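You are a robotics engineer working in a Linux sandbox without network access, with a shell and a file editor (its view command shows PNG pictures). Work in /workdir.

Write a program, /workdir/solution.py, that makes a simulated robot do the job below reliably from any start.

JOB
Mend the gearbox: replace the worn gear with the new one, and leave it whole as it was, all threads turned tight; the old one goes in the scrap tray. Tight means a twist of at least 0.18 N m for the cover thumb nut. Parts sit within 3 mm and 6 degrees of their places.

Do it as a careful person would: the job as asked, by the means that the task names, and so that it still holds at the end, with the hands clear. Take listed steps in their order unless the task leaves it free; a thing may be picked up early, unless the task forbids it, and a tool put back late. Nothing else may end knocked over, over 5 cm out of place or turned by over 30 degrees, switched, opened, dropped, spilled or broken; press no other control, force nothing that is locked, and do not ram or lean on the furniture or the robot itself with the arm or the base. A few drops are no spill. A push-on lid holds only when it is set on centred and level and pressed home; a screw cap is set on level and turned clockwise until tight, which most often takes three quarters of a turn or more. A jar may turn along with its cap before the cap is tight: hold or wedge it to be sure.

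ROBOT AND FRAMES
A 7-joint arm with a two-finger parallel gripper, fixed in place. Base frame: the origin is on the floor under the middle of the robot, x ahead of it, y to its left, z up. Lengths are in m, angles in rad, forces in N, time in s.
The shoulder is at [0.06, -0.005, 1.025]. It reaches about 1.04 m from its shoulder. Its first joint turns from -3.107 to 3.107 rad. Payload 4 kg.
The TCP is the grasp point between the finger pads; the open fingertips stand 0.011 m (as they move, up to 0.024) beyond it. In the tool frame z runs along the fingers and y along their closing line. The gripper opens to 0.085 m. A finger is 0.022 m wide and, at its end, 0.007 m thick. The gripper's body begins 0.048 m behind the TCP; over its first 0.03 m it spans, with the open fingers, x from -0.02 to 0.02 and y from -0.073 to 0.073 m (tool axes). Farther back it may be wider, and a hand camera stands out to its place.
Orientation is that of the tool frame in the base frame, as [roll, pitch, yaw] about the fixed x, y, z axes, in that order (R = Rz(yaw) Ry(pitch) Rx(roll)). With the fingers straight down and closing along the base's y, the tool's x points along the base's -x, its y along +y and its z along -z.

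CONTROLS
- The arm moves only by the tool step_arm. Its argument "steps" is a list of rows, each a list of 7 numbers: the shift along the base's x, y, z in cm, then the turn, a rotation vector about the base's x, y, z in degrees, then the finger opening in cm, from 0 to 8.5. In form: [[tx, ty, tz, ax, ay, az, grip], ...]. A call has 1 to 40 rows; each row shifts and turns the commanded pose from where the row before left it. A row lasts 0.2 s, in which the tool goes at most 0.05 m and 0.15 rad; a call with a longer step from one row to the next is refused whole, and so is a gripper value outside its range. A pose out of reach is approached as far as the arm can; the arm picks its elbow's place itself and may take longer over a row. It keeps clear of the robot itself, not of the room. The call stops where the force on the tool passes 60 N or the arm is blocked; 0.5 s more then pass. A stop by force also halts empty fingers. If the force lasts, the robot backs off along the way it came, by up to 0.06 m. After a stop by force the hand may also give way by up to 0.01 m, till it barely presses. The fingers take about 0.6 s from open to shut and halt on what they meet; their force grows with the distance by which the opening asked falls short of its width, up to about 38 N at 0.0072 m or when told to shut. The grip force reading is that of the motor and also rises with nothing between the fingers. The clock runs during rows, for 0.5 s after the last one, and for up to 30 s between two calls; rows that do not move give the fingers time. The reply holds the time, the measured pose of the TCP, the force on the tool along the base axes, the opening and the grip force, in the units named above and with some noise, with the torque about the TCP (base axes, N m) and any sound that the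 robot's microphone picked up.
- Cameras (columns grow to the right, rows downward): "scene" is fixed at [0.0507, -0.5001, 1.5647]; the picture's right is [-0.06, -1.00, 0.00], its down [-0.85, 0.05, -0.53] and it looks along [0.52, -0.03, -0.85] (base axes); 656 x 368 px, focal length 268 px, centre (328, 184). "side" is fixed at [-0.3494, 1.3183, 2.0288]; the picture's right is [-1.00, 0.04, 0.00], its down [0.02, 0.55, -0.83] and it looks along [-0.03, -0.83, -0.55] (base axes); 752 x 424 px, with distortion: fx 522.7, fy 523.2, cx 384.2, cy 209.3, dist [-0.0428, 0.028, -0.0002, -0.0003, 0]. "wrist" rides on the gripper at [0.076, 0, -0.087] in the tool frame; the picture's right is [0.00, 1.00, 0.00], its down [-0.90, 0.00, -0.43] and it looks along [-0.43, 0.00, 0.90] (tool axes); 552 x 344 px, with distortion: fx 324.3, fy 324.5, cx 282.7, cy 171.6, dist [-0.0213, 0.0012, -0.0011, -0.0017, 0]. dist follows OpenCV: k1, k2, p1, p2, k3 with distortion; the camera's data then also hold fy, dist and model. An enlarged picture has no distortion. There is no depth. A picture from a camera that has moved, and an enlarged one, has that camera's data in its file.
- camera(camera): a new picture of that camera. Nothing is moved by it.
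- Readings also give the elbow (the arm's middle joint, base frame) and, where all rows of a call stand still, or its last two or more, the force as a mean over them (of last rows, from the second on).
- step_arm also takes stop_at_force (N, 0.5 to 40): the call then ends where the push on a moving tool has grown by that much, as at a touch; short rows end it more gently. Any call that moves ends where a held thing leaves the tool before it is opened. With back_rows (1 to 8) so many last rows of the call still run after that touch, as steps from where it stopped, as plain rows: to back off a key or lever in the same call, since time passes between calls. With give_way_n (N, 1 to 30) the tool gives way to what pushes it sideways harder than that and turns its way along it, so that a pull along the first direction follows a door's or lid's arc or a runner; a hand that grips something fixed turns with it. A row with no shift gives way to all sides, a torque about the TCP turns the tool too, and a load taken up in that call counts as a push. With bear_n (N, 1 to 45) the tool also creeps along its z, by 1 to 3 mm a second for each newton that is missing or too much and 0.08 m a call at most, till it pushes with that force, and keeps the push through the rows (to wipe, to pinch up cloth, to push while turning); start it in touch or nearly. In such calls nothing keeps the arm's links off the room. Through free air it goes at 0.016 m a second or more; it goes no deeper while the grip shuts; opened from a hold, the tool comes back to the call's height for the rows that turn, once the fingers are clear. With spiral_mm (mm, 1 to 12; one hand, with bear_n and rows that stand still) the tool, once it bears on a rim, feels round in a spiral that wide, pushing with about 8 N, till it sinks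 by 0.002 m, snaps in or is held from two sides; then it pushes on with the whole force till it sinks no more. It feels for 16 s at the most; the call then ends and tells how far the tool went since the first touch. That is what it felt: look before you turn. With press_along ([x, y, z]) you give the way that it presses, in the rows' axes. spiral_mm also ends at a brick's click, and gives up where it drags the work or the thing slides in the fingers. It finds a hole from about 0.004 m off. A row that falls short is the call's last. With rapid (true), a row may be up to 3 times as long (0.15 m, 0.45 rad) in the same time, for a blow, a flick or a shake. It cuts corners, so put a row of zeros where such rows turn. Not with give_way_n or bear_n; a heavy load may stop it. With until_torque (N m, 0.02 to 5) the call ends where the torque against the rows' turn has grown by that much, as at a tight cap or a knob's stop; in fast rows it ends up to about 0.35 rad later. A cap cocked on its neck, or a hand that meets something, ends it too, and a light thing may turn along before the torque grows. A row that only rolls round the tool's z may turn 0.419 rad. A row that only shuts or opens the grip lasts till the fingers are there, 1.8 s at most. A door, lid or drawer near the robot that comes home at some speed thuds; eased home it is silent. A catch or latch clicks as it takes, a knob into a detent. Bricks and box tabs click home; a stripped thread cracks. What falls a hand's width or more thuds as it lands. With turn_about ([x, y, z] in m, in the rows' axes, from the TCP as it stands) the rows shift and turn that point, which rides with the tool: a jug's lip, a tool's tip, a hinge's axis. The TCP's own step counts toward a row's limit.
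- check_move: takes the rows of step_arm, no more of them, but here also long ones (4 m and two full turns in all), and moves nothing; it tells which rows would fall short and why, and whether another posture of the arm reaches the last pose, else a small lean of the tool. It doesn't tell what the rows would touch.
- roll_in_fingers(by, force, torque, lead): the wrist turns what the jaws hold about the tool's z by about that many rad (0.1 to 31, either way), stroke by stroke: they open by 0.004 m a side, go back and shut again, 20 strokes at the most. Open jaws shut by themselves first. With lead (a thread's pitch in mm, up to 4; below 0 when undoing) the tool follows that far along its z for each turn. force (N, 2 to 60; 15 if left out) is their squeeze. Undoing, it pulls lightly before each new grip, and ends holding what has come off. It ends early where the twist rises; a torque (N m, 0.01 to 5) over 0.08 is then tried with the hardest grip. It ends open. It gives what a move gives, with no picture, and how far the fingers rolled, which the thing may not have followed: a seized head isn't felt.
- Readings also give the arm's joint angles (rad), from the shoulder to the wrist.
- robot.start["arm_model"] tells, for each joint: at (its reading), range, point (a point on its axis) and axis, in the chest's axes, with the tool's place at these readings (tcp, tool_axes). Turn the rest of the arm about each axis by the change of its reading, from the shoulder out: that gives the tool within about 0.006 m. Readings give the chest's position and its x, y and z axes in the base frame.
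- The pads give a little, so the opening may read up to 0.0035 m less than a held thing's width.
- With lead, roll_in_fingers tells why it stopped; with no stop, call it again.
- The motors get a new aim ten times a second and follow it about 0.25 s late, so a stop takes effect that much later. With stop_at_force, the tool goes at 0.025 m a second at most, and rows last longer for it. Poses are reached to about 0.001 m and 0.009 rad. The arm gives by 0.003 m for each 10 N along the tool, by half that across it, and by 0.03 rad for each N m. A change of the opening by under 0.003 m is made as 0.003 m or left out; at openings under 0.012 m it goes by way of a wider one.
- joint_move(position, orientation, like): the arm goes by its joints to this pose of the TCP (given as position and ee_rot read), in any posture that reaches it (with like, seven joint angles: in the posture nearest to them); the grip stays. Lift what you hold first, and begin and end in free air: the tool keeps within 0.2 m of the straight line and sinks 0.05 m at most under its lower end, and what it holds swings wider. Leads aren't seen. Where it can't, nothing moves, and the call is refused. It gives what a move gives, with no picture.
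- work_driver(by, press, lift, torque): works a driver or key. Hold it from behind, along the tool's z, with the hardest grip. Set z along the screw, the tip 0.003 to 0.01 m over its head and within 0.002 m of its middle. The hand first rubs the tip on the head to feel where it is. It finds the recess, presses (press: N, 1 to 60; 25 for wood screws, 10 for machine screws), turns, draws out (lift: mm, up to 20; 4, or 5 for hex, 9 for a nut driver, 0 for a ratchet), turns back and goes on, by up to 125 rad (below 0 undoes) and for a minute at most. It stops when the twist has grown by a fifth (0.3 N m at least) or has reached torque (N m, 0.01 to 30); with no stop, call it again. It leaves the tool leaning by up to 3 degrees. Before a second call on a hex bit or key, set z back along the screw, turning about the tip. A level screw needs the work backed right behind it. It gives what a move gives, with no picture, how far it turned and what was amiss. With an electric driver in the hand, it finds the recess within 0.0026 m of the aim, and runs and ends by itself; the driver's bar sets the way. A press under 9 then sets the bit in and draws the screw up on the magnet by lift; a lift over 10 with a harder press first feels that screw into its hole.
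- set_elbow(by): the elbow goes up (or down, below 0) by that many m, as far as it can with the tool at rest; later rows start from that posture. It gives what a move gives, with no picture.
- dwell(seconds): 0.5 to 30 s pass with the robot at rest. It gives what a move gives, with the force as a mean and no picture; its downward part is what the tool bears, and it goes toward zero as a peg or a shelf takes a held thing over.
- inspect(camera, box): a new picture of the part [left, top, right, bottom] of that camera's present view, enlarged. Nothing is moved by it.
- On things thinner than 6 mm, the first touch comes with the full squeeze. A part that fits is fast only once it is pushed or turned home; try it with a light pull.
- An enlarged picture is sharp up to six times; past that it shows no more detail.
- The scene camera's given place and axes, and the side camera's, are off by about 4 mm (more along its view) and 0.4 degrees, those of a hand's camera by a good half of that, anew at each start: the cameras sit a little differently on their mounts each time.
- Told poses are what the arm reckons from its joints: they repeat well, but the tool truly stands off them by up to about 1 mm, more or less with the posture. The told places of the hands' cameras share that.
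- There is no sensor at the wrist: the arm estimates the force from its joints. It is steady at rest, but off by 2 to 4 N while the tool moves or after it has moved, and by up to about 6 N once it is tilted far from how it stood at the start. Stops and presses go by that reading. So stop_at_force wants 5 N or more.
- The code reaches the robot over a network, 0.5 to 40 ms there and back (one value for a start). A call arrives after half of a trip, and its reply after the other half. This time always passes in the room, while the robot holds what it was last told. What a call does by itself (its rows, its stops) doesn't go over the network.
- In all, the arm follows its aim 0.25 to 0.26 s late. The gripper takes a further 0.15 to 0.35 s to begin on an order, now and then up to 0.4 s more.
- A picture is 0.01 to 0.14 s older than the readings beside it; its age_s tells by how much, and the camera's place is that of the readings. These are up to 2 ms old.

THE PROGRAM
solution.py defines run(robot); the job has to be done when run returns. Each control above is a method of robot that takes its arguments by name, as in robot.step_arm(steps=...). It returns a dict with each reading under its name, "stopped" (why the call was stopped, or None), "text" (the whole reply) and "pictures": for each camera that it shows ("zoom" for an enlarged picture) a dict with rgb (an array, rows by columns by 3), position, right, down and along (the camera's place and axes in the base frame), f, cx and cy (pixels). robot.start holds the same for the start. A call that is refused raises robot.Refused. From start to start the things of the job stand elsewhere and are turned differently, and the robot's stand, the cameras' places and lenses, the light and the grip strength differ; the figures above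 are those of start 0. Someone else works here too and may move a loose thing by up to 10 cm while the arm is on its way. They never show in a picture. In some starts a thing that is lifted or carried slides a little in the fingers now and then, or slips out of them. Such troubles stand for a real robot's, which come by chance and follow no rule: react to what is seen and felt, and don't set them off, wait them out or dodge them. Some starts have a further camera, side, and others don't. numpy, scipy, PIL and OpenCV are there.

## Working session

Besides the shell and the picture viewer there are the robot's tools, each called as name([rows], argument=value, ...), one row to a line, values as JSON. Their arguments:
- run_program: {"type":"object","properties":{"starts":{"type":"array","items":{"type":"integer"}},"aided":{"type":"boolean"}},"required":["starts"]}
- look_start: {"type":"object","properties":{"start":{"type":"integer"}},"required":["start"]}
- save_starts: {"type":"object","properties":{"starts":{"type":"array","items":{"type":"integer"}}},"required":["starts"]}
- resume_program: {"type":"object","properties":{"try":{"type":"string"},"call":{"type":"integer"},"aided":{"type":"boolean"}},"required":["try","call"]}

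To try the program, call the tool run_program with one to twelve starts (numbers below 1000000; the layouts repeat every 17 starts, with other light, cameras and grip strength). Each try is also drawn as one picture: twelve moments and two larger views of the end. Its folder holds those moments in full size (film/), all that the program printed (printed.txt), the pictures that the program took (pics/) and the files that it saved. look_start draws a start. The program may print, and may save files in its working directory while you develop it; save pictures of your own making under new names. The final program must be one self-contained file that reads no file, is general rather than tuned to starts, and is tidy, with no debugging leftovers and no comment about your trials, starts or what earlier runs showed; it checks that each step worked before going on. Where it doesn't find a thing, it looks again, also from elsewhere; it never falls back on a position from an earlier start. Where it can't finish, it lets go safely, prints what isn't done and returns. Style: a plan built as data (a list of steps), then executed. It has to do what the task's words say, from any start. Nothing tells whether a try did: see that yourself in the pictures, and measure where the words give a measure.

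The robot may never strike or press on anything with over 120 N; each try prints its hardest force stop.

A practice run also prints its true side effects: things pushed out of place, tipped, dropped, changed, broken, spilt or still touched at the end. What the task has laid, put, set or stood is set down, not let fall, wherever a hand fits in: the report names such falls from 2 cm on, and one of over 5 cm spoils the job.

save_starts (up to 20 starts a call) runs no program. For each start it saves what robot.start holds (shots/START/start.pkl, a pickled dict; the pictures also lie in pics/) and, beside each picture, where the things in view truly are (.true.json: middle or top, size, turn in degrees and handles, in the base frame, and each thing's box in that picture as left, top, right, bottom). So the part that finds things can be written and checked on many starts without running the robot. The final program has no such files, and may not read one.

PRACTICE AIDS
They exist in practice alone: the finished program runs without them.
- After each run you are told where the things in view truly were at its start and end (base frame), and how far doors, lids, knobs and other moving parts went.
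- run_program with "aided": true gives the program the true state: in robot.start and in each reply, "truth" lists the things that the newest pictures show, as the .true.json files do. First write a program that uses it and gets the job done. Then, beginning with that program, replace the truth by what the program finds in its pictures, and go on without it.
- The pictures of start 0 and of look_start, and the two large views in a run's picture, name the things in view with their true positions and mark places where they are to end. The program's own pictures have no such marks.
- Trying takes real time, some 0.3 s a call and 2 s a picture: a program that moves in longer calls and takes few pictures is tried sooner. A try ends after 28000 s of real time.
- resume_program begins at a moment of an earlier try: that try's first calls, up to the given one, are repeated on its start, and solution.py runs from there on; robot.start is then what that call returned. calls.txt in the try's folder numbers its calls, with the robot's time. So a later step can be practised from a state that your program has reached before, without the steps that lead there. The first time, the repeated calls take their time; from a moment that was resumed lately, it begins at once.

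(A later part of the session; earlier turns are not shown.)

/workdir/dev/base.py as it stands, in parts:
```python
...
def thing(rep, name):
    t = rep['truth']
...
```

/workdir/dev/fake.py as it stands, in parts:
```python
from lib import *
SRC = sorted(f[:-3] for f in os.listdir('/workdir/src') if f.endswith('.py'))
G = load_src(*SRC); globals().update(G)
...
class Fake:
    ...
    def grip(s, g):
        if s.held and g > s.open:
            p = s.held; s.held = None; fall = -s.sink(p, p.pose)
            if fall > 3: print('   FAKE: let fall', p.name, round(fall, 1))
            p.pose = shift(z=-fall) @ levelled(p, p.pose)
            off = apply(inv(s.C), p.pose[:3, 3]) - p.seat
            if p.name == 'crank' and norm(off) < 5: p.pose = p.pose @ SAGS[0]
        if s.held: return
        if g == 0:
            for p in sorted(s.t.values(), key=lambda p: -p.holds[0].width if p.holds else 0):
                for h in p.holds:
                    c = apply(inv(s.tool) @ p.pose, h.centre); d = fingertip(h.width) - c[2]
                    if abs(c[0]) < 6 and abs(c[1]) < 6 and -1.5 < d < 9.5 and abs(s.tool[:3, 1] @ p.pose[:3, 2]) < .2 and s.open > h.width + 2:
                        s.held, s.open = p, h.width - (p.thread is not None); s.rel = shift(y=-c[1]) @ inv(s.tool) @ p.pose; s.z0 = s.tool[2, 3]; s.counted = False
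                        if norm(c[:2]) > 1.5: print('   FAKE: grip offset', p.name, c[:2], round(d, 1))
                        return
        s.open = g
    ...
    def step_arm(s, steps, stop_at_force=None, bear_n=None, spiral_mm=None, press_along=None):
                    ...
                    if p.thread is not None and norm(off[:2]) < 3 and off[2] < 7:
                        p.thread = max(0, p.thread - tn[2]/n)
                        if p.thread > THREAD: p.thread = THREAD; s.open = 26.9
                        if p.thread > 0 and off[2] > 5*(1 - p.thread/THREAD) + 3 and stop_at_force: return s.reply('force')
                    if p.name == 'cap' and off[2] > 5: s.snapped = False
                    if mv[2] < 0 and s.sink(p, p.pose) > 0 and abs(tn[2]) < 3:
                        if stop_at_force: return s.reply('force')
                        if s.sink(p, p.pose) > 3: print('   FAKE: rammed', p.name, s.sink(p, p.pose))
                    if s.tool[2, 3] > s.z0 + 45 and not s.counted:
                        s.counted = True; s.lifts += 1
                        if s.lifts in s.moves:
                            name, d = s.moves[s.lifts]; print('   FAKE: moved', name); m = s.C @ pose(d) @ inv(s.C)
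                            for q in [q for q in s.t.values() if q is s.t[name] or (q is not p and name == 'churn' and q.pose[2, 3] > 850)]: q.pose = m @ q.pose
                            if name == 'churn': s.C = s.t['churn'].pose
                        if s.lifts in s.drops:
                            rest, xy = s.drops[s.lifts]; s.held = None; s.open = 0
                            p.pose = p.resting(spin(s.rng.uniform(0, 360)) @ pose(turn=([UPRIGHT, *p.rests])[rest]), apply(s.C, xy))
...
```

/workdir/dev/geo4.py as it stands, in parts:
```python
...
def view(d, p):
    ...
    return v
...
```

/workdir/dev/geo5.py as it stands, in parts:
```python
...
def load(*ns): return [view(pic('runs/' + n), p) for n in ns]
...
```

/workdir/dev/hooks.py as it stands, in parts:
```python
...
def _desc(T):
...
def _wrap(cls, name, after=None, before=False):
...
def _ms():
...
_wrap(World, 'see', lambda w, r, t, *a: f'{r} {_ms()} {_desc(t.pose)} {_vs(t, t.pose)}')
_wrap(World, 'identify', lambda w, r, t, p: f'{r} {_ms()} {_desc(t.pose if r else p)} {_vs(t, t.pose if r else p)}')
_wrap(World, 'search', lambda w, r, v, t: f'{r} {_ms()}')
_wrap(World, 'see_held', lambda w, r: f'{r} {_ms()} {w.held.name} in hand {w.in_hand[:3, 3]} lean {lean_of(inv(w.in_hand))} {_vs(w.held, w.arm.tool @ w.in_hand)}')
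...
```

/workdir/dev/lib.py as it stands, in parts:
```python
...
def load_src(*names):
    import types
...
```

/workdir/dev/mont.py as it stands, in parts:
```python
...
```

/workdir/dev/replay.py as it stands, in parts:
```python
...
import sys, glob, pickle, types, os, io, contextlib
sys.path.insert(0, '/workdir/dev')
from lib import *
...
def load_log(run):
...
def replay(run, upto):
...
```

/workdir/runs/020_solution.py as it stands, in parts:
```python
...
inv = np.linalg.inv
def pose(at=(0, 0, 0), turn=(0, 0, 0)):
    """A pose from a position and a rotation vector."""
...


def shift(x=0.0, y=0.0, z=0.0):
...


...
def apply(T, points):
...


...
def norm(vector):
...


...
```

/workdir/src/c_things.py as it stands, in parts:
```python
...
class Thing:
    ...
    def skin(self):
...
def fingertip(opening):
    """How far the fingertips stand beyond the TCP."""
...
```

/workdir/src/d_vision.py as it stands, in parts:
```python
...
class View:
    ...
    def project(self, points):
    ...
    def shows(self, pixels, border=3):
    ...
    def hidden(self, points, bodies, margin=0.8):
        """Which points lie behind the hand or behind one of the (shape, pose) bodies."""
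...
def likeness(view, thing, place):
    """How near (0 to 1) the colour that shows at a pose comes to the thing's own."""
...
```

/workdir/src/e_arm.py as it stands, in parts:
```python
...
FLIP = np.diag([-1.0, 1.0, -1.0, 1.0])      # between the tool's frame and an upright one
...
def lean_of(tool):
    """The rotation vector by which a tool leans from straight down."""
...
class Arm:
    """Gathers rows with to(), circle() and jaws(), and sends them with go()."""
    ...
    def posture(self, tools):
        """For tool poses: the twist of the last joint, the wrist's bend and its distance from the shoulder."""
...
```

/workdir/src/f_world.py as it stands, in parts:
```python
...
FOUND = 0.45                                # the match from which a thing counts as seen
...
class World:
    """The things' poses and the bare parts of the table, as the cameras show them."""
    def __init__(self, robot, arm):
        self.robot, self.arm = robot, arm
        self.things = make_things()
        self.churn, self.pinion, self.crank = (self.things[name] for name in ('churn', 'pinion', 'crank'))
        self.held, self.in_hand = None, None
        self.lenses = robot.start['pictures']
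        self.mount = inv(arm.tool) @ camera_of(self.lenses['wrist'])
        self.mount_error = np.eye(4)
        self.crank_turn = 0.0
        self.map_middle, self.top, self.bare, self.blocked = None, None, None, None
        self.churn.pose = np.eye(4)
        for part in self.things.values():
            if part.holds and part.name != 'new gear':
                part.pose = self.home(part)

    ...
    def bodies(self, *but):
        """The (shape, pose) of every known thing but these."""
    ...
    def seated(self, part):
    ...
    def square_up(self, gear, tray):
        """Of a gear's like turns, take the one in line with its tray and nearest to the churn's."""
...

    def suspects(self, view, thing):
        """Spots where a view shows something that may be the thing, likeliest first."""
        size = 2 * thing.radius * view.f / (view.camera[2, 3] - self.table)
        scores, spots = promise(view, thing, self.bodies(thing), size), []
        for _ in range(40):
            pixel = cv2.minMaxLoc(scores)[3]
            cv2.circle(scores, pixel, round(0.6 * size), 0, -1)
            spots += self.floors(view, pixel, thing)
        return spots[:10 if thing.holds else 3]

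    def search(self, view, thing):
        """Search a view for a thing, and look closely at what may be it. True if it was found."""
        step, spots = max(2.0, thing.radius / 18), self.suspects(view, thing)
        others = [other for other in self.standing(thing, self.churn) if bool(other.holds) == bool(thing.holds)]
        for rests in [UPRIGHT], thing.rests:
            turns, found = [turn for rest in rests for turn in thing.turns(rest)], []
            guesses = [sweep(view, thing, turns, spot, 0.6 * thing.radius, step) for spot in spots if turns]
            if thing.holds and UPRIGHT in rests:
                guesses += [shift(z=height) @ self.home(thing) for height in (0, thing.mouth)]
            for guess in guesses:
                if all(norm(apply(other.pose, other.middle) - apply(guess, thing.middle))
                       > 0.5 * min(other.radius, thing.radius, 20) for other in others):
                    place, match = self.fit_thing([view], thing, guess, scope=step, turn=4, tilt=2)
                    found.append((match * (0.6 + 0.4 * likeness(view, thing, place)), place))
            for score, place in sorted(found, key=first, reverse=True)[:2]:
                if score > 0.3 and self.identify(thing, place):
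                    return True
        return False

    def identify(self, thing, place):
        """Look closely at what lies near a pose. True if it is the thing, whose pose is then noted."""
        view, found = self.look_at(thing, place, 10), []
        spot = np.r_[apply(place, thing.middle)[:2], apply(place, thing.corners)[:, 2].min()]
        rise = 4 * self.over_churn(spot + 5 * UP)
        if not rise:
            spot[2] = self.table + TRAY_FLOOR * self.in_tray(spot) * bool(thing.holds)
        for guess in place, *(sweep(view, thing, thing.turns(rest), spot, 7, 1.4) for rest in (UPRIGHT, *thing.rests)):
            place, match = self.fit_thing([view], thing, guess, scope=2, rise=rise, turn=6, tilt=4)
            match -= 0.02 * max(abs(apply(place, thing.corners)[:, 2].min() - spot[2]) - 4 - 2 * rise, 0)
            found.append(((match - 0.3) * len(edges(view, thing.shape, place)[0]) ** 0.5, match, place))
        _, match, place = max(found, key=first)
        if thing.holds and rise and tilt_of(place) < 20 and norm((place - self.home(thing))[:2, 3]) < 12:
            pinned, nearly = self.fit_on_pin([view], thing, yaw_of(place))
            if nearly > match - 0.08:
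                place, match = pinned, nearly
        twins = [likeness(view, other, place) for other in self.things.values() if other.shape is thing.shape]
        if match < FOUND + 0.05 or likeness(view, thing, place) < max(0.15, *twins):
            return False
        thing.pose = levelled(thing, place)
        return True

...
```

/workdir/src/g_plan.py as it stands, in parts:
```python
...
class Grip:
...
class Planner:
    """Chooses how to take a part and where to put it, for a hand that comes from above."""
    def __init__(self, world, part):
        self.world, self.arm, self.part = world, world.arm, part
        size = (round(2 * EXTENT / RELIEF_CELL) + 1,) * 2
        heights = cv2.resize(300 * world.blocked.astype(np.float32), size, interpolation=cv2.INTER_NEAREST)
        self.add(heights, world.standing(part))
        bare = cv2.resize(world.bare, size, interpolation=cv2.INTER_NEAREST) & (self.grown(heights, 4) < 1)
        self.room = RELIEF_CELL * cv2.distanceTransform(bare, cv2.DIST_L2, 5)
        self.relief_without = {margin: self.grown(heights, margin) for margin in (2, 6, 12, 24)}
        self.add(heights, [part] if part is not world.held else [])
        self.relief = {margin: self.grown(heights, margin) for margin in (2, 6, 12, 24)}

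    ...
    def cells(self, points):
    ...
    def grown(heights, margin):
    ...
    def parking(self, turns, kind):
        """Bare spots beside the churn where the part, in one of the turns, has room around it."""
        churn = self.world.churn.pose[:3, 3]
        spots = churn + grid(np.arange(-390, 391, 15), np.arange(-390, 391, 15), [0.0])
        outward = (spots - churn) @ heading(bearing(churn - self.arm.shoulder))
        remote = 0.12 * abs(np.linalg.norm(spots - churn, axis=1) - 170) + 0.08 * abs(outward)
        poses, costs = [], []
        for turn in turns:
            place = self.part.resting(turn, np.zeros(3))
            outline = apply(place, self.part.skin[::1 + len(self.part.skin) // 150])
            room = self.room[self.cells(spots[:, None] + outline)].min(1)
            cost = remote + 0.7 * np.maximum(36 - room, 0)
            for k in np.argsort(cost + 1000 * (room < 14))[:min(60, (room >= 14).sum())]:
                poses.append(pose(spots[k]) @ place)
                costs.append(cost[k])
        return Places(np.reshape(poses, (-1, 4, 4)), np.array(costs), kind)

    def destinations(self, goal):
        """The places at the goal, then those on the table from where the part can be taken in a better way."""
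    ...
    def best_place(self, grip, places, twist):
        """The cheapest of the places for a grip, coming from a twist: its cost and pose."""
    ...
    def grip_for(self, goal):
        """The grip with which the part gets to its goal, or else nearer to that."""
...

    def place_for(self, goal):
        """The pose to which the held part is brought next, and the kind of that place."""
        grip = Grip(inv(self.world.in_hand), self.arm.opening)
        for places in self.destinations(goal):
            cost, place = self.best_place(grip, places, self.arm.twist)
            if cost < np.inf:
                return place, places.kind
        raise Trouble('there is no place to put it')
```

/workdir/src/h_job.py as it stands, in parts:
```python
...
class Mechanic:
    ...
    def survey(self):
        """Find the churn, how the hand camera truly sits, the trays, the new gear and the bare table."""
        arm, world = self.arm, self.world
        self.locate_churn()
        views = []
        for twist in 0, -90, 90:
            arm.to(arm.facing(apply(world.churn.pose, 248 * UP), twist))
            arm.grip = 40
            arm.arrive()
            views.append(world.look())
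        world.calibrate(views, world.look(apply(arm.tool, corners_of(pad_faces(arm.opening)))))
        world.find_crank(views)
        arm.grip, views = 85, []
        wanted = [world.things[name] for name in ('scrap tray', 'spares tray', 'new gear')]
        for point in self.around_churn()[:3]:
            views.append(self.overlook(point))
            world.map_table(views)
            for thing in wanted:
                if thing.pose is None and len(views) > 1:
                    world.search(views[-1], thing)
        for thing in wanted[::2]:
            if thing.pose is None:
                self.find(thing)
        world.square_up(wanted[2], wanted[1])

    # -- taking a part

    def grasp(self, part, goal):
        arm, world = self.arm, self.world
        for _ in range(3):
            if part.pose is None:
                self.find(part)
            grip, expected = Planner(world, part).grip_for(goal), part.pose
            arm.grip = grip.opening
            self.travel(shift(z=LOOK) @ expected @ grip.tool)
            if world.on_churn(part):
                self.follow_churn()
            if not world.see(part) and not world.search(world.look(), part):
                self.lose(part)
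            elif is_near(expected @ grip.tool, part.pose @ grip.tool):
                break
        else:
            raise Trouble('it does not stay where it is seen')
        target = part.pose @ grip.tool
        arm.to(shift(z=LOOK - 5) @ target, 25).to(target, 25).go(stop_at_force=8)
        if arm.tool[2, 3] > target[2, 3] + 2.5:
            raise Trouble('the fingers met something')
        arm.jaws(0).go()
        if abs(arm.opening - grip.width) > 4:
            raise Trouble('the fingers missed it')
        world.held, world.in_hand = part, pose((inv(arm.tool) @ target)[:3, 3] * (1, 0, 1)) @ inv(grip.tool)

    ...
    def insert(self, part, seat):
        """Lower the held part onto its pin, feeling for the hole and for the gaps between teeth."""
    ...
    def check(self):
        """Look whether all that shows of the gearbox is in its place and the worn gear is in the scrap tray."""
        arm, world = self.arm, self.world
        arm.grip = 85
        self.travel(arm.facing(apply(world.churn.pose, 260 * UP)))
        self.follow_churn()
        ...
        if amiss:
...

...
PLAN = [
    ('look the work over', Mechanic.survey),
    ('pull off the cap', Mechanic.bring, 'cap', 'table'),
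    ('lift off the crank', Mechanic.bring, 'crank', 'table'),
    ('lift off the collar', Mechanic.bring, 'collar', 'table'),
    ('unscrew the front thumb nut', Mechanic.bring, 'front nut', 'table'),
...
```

View /tmp/a.png

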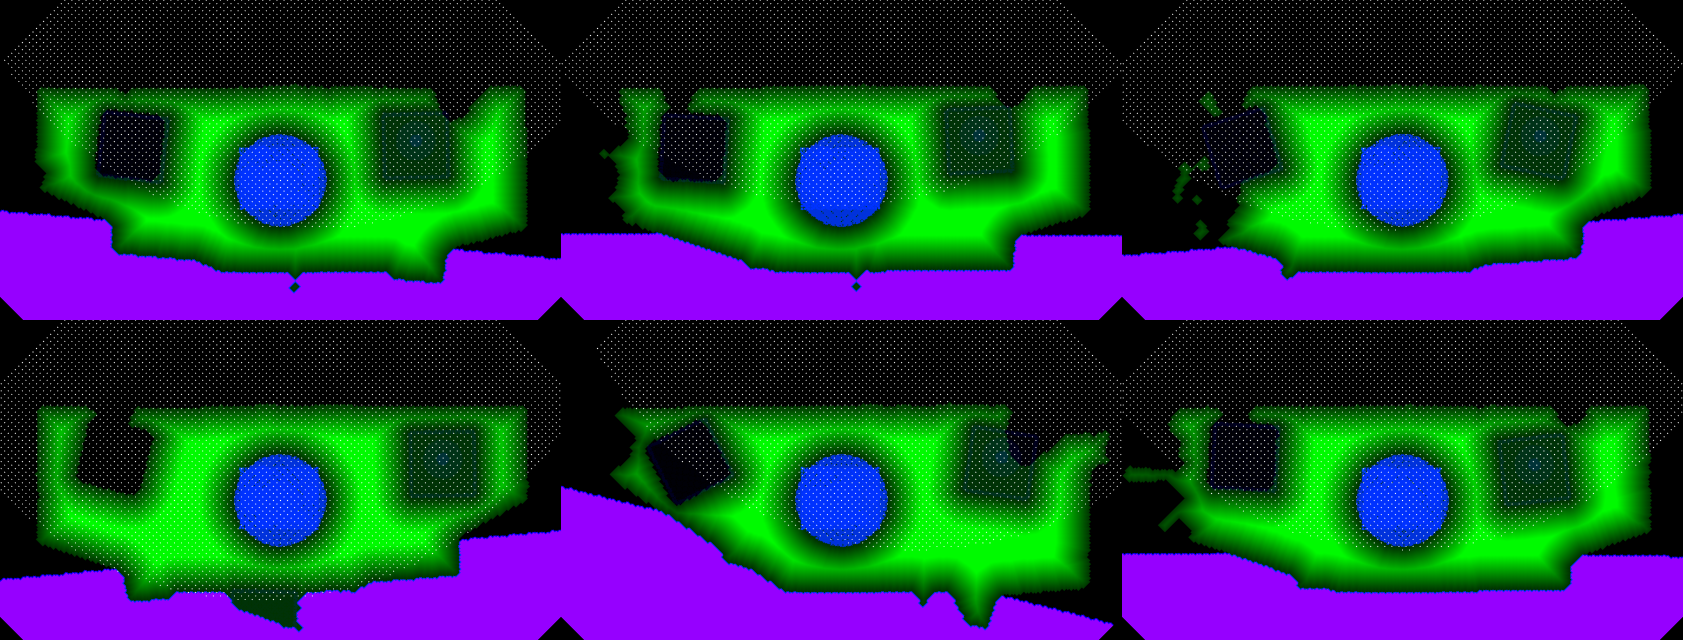

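```bash
cd /workdir; python - <<'E'
p='src/g_plan.py'; s=open(p).read()
s=s.replace("""        bare = cv2.resize(world.bare, size, interpolation=cv2.INTER_NEAREST) & (self.grown(heights, 4) < 1)
""","""        bare = cv2.resize(world.bare, size, interpolation=cv2.INTER_NEAREST) & (self.grown(heights, 4) < 1)
        for other, place in world.kept_for.items():
            if other is not part and world.seated(other):
                cv2.fillConvexPoly(bare, cv2.convexHull(np.c_[self.cells(apply(place, other.corners))[::-1]]), 0)
""")
s=s.replace("""        poses, costs = [], []
        for turn in turns:""","""        poses, costs, least = [], [], 6 if self.part.radius > 80 else 14
        for turn in turns:""")
s=s.replace("for k in np.argsort(cost + 1000 * (room < 14))[:min(60, (room >= 14).sum())]:","for k in np.argsort(cost + 1000 * (room < least))[:min(60, (room >= least).sum())]:")
s=s.replace("""    def place_for(self, goal):""","""    def keep_room(self):
        \"\"\"Keep a spot on the table free for the part.\"\"\"
        hold = self.part.holds[0]
        grip = Grip(pose(hold.centre) @ shift(z=fingertip(hold.width) - 6) @ FLIP, hold.width)
        cost, place = self.best_place(grip, next(self.destinations('table')), 0)
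        if cost < np.inf:
            self.world.kept_for[self.part] = place

    def place_for(self, goal):""")
open(p,'w').write(s)
p='src/f_world.py'; s=open(p).read()
s=s.replace("""        self.map_middle, self.top, self.bare, self.blocked = None, None, None, None
""","""        self.map_middle, self.top, self.bare, self.blocked = None, None, None, None
        self.kept_for = {}
""")
open(p,'w').write(s)
p='src/h_job.py'; s=open(p).read()
s=s.replace("""        world.square_up(wanted[2], wanted[1])
""","""        world.square_up(wanted[2], wanted[1])
        Planner(world, world.things['cover']).keep_room()
""")
open(p,'w').write(s)
E
cat > dev/t_park.py <<'E'
"""plans all parking on the real maps, without moving"""
import sys; sys.path.insert(0,'/workdir/dev')
from replay import *
SRC = sorted(f[:-3] for f in os.listdir('/workdir/src') if f.endswith('.py'))
N=load_src(*SRC); globals().update({k:v for k,v in N.items() if k not in('run','replay')})
ims=[]
for run in sys.argv[1:]:
    f=f'/workdir/runs/{run}/survey.pkl'
    if not os.path.exists(f):
        start,log=load_log(run); n=[i for i,l in enumerate(log) if l[1].get('stop_at_force')][0]
        G,m,rb=replay(run,n); w=m.world
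        pickle.dump((rb.start,{k:t.pose for k,t in w.things.items()},w.map_middle,w.top,w.bare,w.blocked),open(f,'wb'))
    start,poses,*maps=pickle.load(open(f,'rb'))
    class Rb: pass
    rb=Rb(); rb.start=start; arm=Arm(rb); w=World(rb,arm); arm.twist=0
    for k,p in poses.items(): w.things[k].pose=p
    w.map_middle,w.top,w.bare,w.blocked=maps
    Planner(w,w.things['cover']).keep_room(); out=[]
    try:
      for _,fn,*a in PLAN:
        if not a: continue
        part=w.things[a[0]]; grip=Planner(w,part).grip_for(a[1]); t0=part.pose@grip.tool
        arm.tool=t0; arm.twist=arm.posture(t0)[0]; arm.opening=grip.width; w.held,w.in_hand=part,inv(grip.tool)
        place,kind=Planner(w,part).place_for(a[1]); w.held=None; part.pose=place; t1=place@grip.tool; arm.twist=arm.posture(t1)[0]
        out.append(f"{a[0]}{'' if kind==a[1] else '!!'+kind}:{norm(lean_of(t0)):.0f}/{norm(lean_of(t1)):.0f}")
        if a[0]=='worn gear':
            P=Planner(w,w.things['cap']); size=P.room.shape
            im=np.zeros(size+(3,),np.uint8); im[...,1]=80*cv2.resize(w.bare,size,interpolation=0); im[...,2]=(P.relief[2]>1)*200; im[...,0]=np.clip(P.relief[2]*4,0,255)
            ims.append(cv2.warpAffine(im,cv2.getRotationMatrix2D((280,280),45,1),size)[160:400])
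    except Trouble as e: out.append(f'TROUBLE {a[0]} {e}')
    print(run,*out)
while len(ims)%3: ims.append(ims[0]*0)
cv2.imwrite('/tmp/a.png',np.vstack([np.hstack(ims[i:i+3]) for i in range(0,len(ims),3)]))
E
python dev/t_park.py $(cd runs; ls -d 020_start*)
```

```text
020_start0 cap:0/0 crank:2/0 collar:0/0 front nut:0/0 left nut:0/0 cover:0/0 pinion:0/0 green gear:0/0 worn gear:0/0 new gear:0/0 green gear:0/0 pinion:0/0 cover:0/0 left nut:0/0 front nut:0/0 collar:0/0 crank:0/0 cap:0/0
020_start10 cap:0/0 crank:3/0 collar:0/0 front nut:0/0 left nut:0/0 cover:0/0 pinion:0/0 green gear:0/0 worn gear!!table:0/0 new gear:0/0 green gear:0/0 pinion:0/0 cover:0/0 left nut:0/0 front nut:0/0 collar:0/0 crank:0/0 cap:0/0
020_start14 cap:1/0 crank:3/0 collar:0/0 front nut:0/0 left nut:0/0 cover:0/0 pinion:0/0 green gear:0/0 worn gear:0/0 new gear:0/0 green gear:0/0 pinion:0/0 cover:0/0 left nut:0/0 front nut:0/0 collar:0/0 crank:0/0 cap:0/0
020_start16 cap:0/0 crank:1/0 collar:0/0 front nut:0/0 left nut:0/0 cover:0/0 pinion:0/0 green gear:0/0 worn gear:0/0 new gear:0/0 green gear:0/0 pinion:0/0 cover:0/0 left nut:0/0 front nut:0/0 collar:0/0 crank:0/0 cap:0/0
020_start5 cap:8/8 crank:3/0 collar:7/8 front nut:0/0 left nut:0/0 cover:0/0 pinion:7/8 green gear:0/0 worn gear:0/0 new gear:0/0 green gear:0/0 pinion:8/7 cover:0/0 left nut:0/0 front nut:0/0 collar:8/7 crank:0/0 cap:8/8
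020_start7 cap:1/0 crank:3/0 collar:0/0 front nut:0/0 left nut:0/0 cover:0/0 pinion:0/0 green gear:0/0 worn gear:0/0 new gear:0/0 green gear:0/0 pinion:0/0 cover:0/0 left nut:0/0 front nut:0/0 collar:0/0 crank:0/0 cap:0/0
```

View /tmp/a.png

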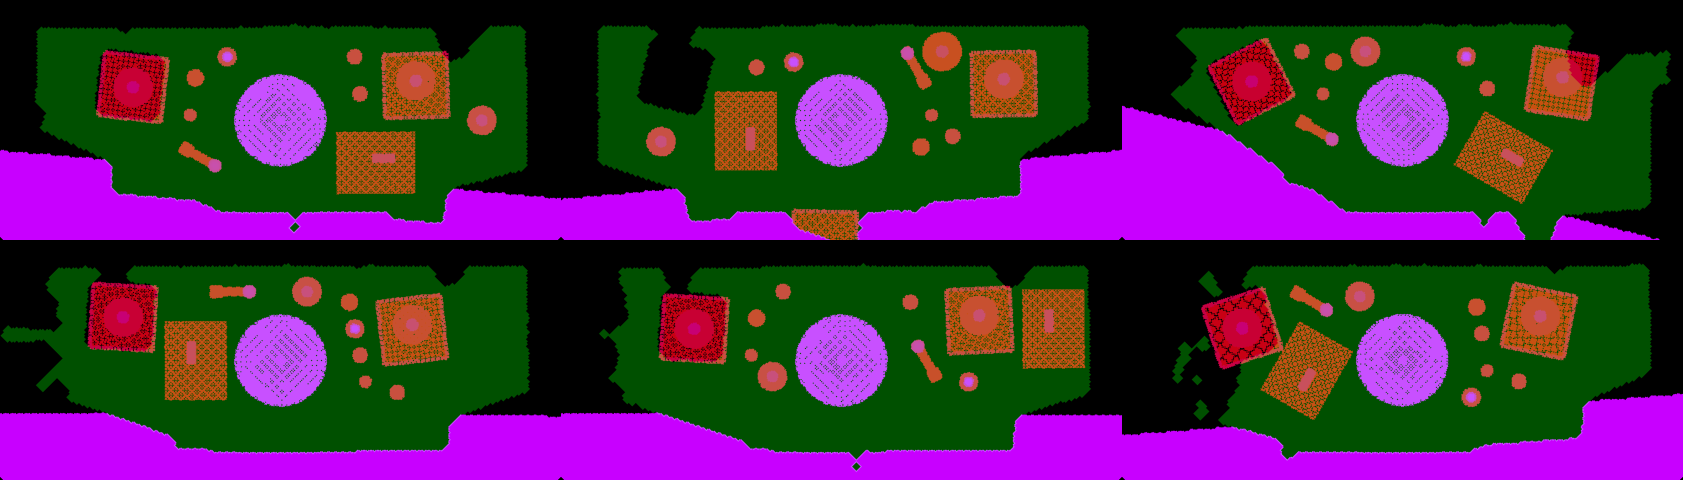

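```bash
cd /workdir; sed -n '1,/grasp cap/p' runs/020_start10/trace.txt | cut -c1-220 | grep -v step; ls runs/020_start10/pics/*zoom.png | head -14 | tr '\n' ' '; python dev/mont.py /tmp/a.png 4 0.8 $(ls runs/020_start10/pics/*zoom.png | sed -n '7,14p')
```

```text
   0    0.0 locate_churn
   3    5.2   fit_churn True [0.8, 0.8, 0.47, 0.45, 0.43, 0.47, 0.51, 0.87] [ 457.2 -333.8  750. ] yaw -134.99 | est-true [ 1.1 -2.8  2.1] dyaw 0.0 true tilt 0 (0.1s)
  10   17.6   calibrate [ 2.2 -2.3  0.5] [-1.2 -4.5 -0.3]/10 [ 458.8 -334.9  748.5] | est-true [ 0.7 -0.9  0.6] dyaw -0.1 true tilt 0 (0.9s)
  10   17.6   find_crank 0.96  [ 28.3  34.7 165.7] yaw 0.7 tilt 3.5 (2.1s)
  15   26.2   identify scrap tray False [0.73, 0.5, 0.57, 0.77, 0.8] [-321.4  -74.2    1. ] yaw -179.0 tilt 0.8 | est-true [-651.6    9.1    5.5] dyaw 14.9 true tilt None (0.2s)
  16   26.2   identify scrap tray True [0.42, 0.56] [ 33.8 245.6   0. ] yaw 178.8 tilt 0.0 | est-true [-296.5  329.     4.5] dyaw 12.7 true tilt None (0.2s)
  16   26.2   search scrap tray True [] (1.1s)
  17   26.2   identify spares tray True [0.71, 0.71, 0.51, 0.64, 0.74] [-324.3  -73.7   -0.1] yaw -179.0 tilt 0.0  (0.2s)
  17   26.2   search spares tray True [] (1.0s)
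  18   26.2   identify new gear True [0.37, 0.61, 0.39, 0.78, 0.8, 0.25, 0.48, 0.59] [-324.5  -83.3    4. ] yaw 142.5 tilt 0.0 | est-true [-0.  -1.7  0.5] dyaw -0.0 true tilt 0 (1.0s)
  18   26.2   search new gear True [] (1.6s)
  20   33.5 grasp cap table
runs/020_start10/pics/001_zoom.png runs/020_start10/pics/004_zoom.png runs/020_start10/pics/006_zoom.png runs/020_start10/pics/009_zoom.png runs/020_start10/pics/012_zoom.png runs/020_start10/pics/013_zoom.png runs/020_start10/pics/016_zoom.png runs/020_start10/pics/018_zoom.png runs/020_start10/pics/019_zoom.png runs/020_start10/pics/020_zoom.png runs/020_start10/pics/021_zoom.png runs/020_start10/pics/022_zoom.png runs/020_start10/pics/025_zoom.png runs/020_start10/pics/027_zoom.png 
```

View /tmp/a.png

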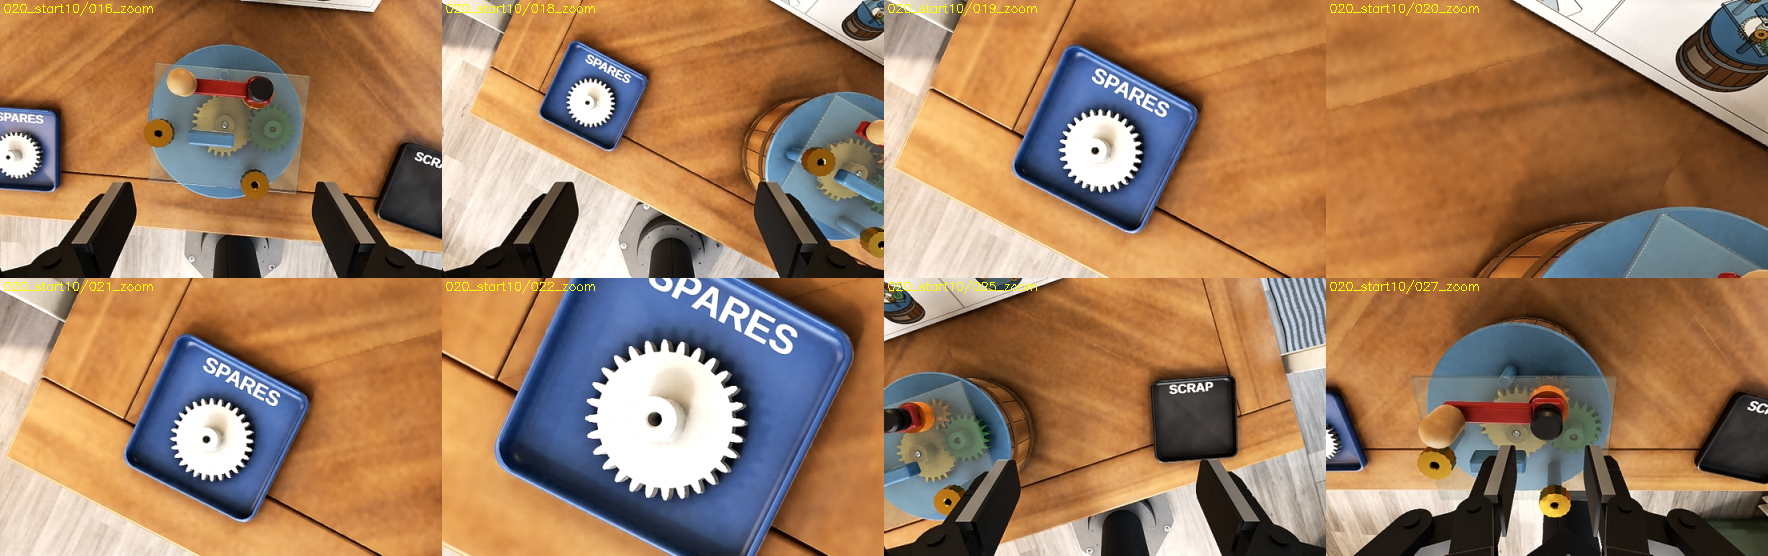

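```bash
cd /workdir; python - <<'E'
p='src/f_world.py'; s=open(p).read()
s=s.replace("""        if match < FOUND + 0.05 or likeness(view, thing, place) < max(0.15, *twins):
            return False
""","""        if match < FOUND + 0.05 or likeness(view, thing, place) < max(0.15, *twins) or not self.shows(view, thing, place):
            return False
""")
s=s.replace("""    def suspects(self, view, thing):""","""    def shows(self, view, thing, place):
        \"\"\"Whether a view would show most of a thing in a pose.\"\"\"
        points = apply(place, thing.skin[::1 + len(thing.skin) // 100])
        points = points[points[:, 2] >= np.median(points[:, 2])]
        return np.mean(view.shows(view.project(points)) & ~view.hidden(points, self.bodies(thing), 0)) > 0.65

    def suspects(self, view, thing):""")
s=s.replace("""                if all(norm(apply(other.pose, other.middle) - apply(guess, thing.middle))
                       > 0.5 * min(other.radius, thing.radius, 20) for other in others):
""","""                apart = [norm(apply(other.pose, other.middle) - apply(guess, thing.middle))
                         > 0.5 * min(other.radius, thing.radius, 20) for other in others]
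                if all(apart) and self.shows(view, thing, guess):
""")
open(p,'w').write(s)
p='dev/hooks.py'; s=open(p).read()
s=s.replace("_wrap(World, 'search'","_L = []\n_likeness = likeness\ndef likeness(*a):\n    r = _likeness(*a); _L.append(round(r, 2)); return r\n_wrap(World, 'search'")
s=s.replace("""f'{r} {_ms()} {_desc(t.pose if r else p)}""","""f'{r} {_ms()} like {_L[-1]} {_desc(t.pose if r else p)}""")
open(p,'w').write(s)
E
export OMP_NUM_THREADS=1 OPENBLAS_NUM_THREADS=1; sed -i 's/s.tool\[2, 3\] > s.z0 + 45 and not s.counted/norm(s.tool[:3, 3] - s.z0) > 45 and not s.counted/; s/s.z0 = s.tool\[2, 3\];/s.z0 = s.tool[:3, 3].copy();/' dev/fake.py; (python -u dev/fake.py 7 "{1:(2,(150,-120,0)),4:(1,(-20,20,153))}" > /tmp/f0.txt 2>&1 &) ; python -u dev/fake.py 10 "{7:(1,(150,-120,0))}" "{9:('new gear',(30,90,-4))}" > /tmp/f5.txt 2>&1; sleep 25;  grep -v Done /tmp/f0.txt | cut -c1-170; grep -v Done /tmp/f5.txt | cut -c1-170
```

```text
   FAKE: dropped cap
cap: the held thing left the tool
cap: there is no way to take it
cap: there is no way to take it
cap: there is no way to take it
cap: there is no way to take it
cap: there is no way to take it
cap: there is no way to take it
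cap: there is no way to take it
cap: there is no way to take it
Stopped: the cap did not get there in 9 tries. Not done: pull off the cap; lift off the crank; lift off the collar; unscrew the front thumb nut; unscrew the left thumb nu
clock 94 compute 25 calls 73 pics 41
   new gear [-275.77  -87.68 -110.  ] [  0.   0. -12.] None
   worn gear [-289.39  158.72  114.  ] [  0.   0. -17.] None
   green gear [-0.  0.  0.] [0. 0. 0.] None
   pinion [-0.  0.  0.] [0. 0. 0.] None
   cover [-0.  0.  0.] [0. 0. 0.] None
   left nut [0. 0. 0.] [0. 0. 0.] 1760
   front nut [-0.  0.  0.] [0. 0. 0.] 1760
   collar [-0.  0.  0.] [0. 0. 0.] None
   crank [-0.  0.  0.] [ 0. -3. -0.] None
   cap [ 120.   -154.85 -160.1 ] [ 10.38 179.7   -0.  ] None
peak MB 194
   t=52 cpu=12 release cap [-169.53   -0.01    0.11] 30 tilt 0 lean 0 twist 52
   t=71 cpu=14 release crank [-142.48 -123.97    0.12] -60 tilt 0 lean 0 twist 5
   t=90 cpu=15 release collar [-169.6    63.7     0.09] 0 tilt 0 lean 0 twist 70
   t=165 cpu=16 release front thumb nut [ 169.74 -106.16    0.07] 120 tilt 0 lean 0 twist 3
   t=239 cpu=17 release left thumb nut [-233.43   42.47    0.07] -120 tilt 0 lean 0 twist 91
   t=259 cpu=18 release cover [195.06  24.06   0.07] -90 tilt 0 lean 0 twist 14
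   FAKE: dropped pinion
pinion: the held thing left the tool
pinion: there is no way to take it
pinion: there is no way to take it
pinion: there is no way to take it
pinion: there is no way to take it
pinion: there is no way to take it
pinion: there is no way to take it
pinion: there is no way to take it
pinion: there is no way to take it
Stopped: the pinion did not get there in 9 tries. Not done: take out the pinion; take out the green gear; lay the worn gear in the scrap tray; fit the new gear; fit the g
clock 340 compute 49 calls 168 pics 70
   new gear [-323.85  -82.02 -110.  ] [0. 0. 1.] None
   worn gear [-341.62    2.27  114.  ] [ 0.  0. 14.] None
   green gear [-0.  0.  0.] [0. 0. 0.] None
   pinion [  86.33 -150.95  -93.98] [  5.88 101.87  -4.76] None
   cover [ 195.13   24.09 -147.96] [  0.   -0.  -90.1] None
   left nut [-171.21   54.38 -152.99] [  0.   -0.  101.9] 0
   front nut [ 135.74  -52.18 -152.97] [ 0.  -0.  76.6] 0
   collar [-199.52   28.84 -152.97] [-0. -0.  0.] None
   crank [-172.53 -158.73 -165.69] [  0.     0.   -60.02] None
   cap [-199.51  -34.88 -176.48] [ 0. -0. 30.] None
peak MB 194
```

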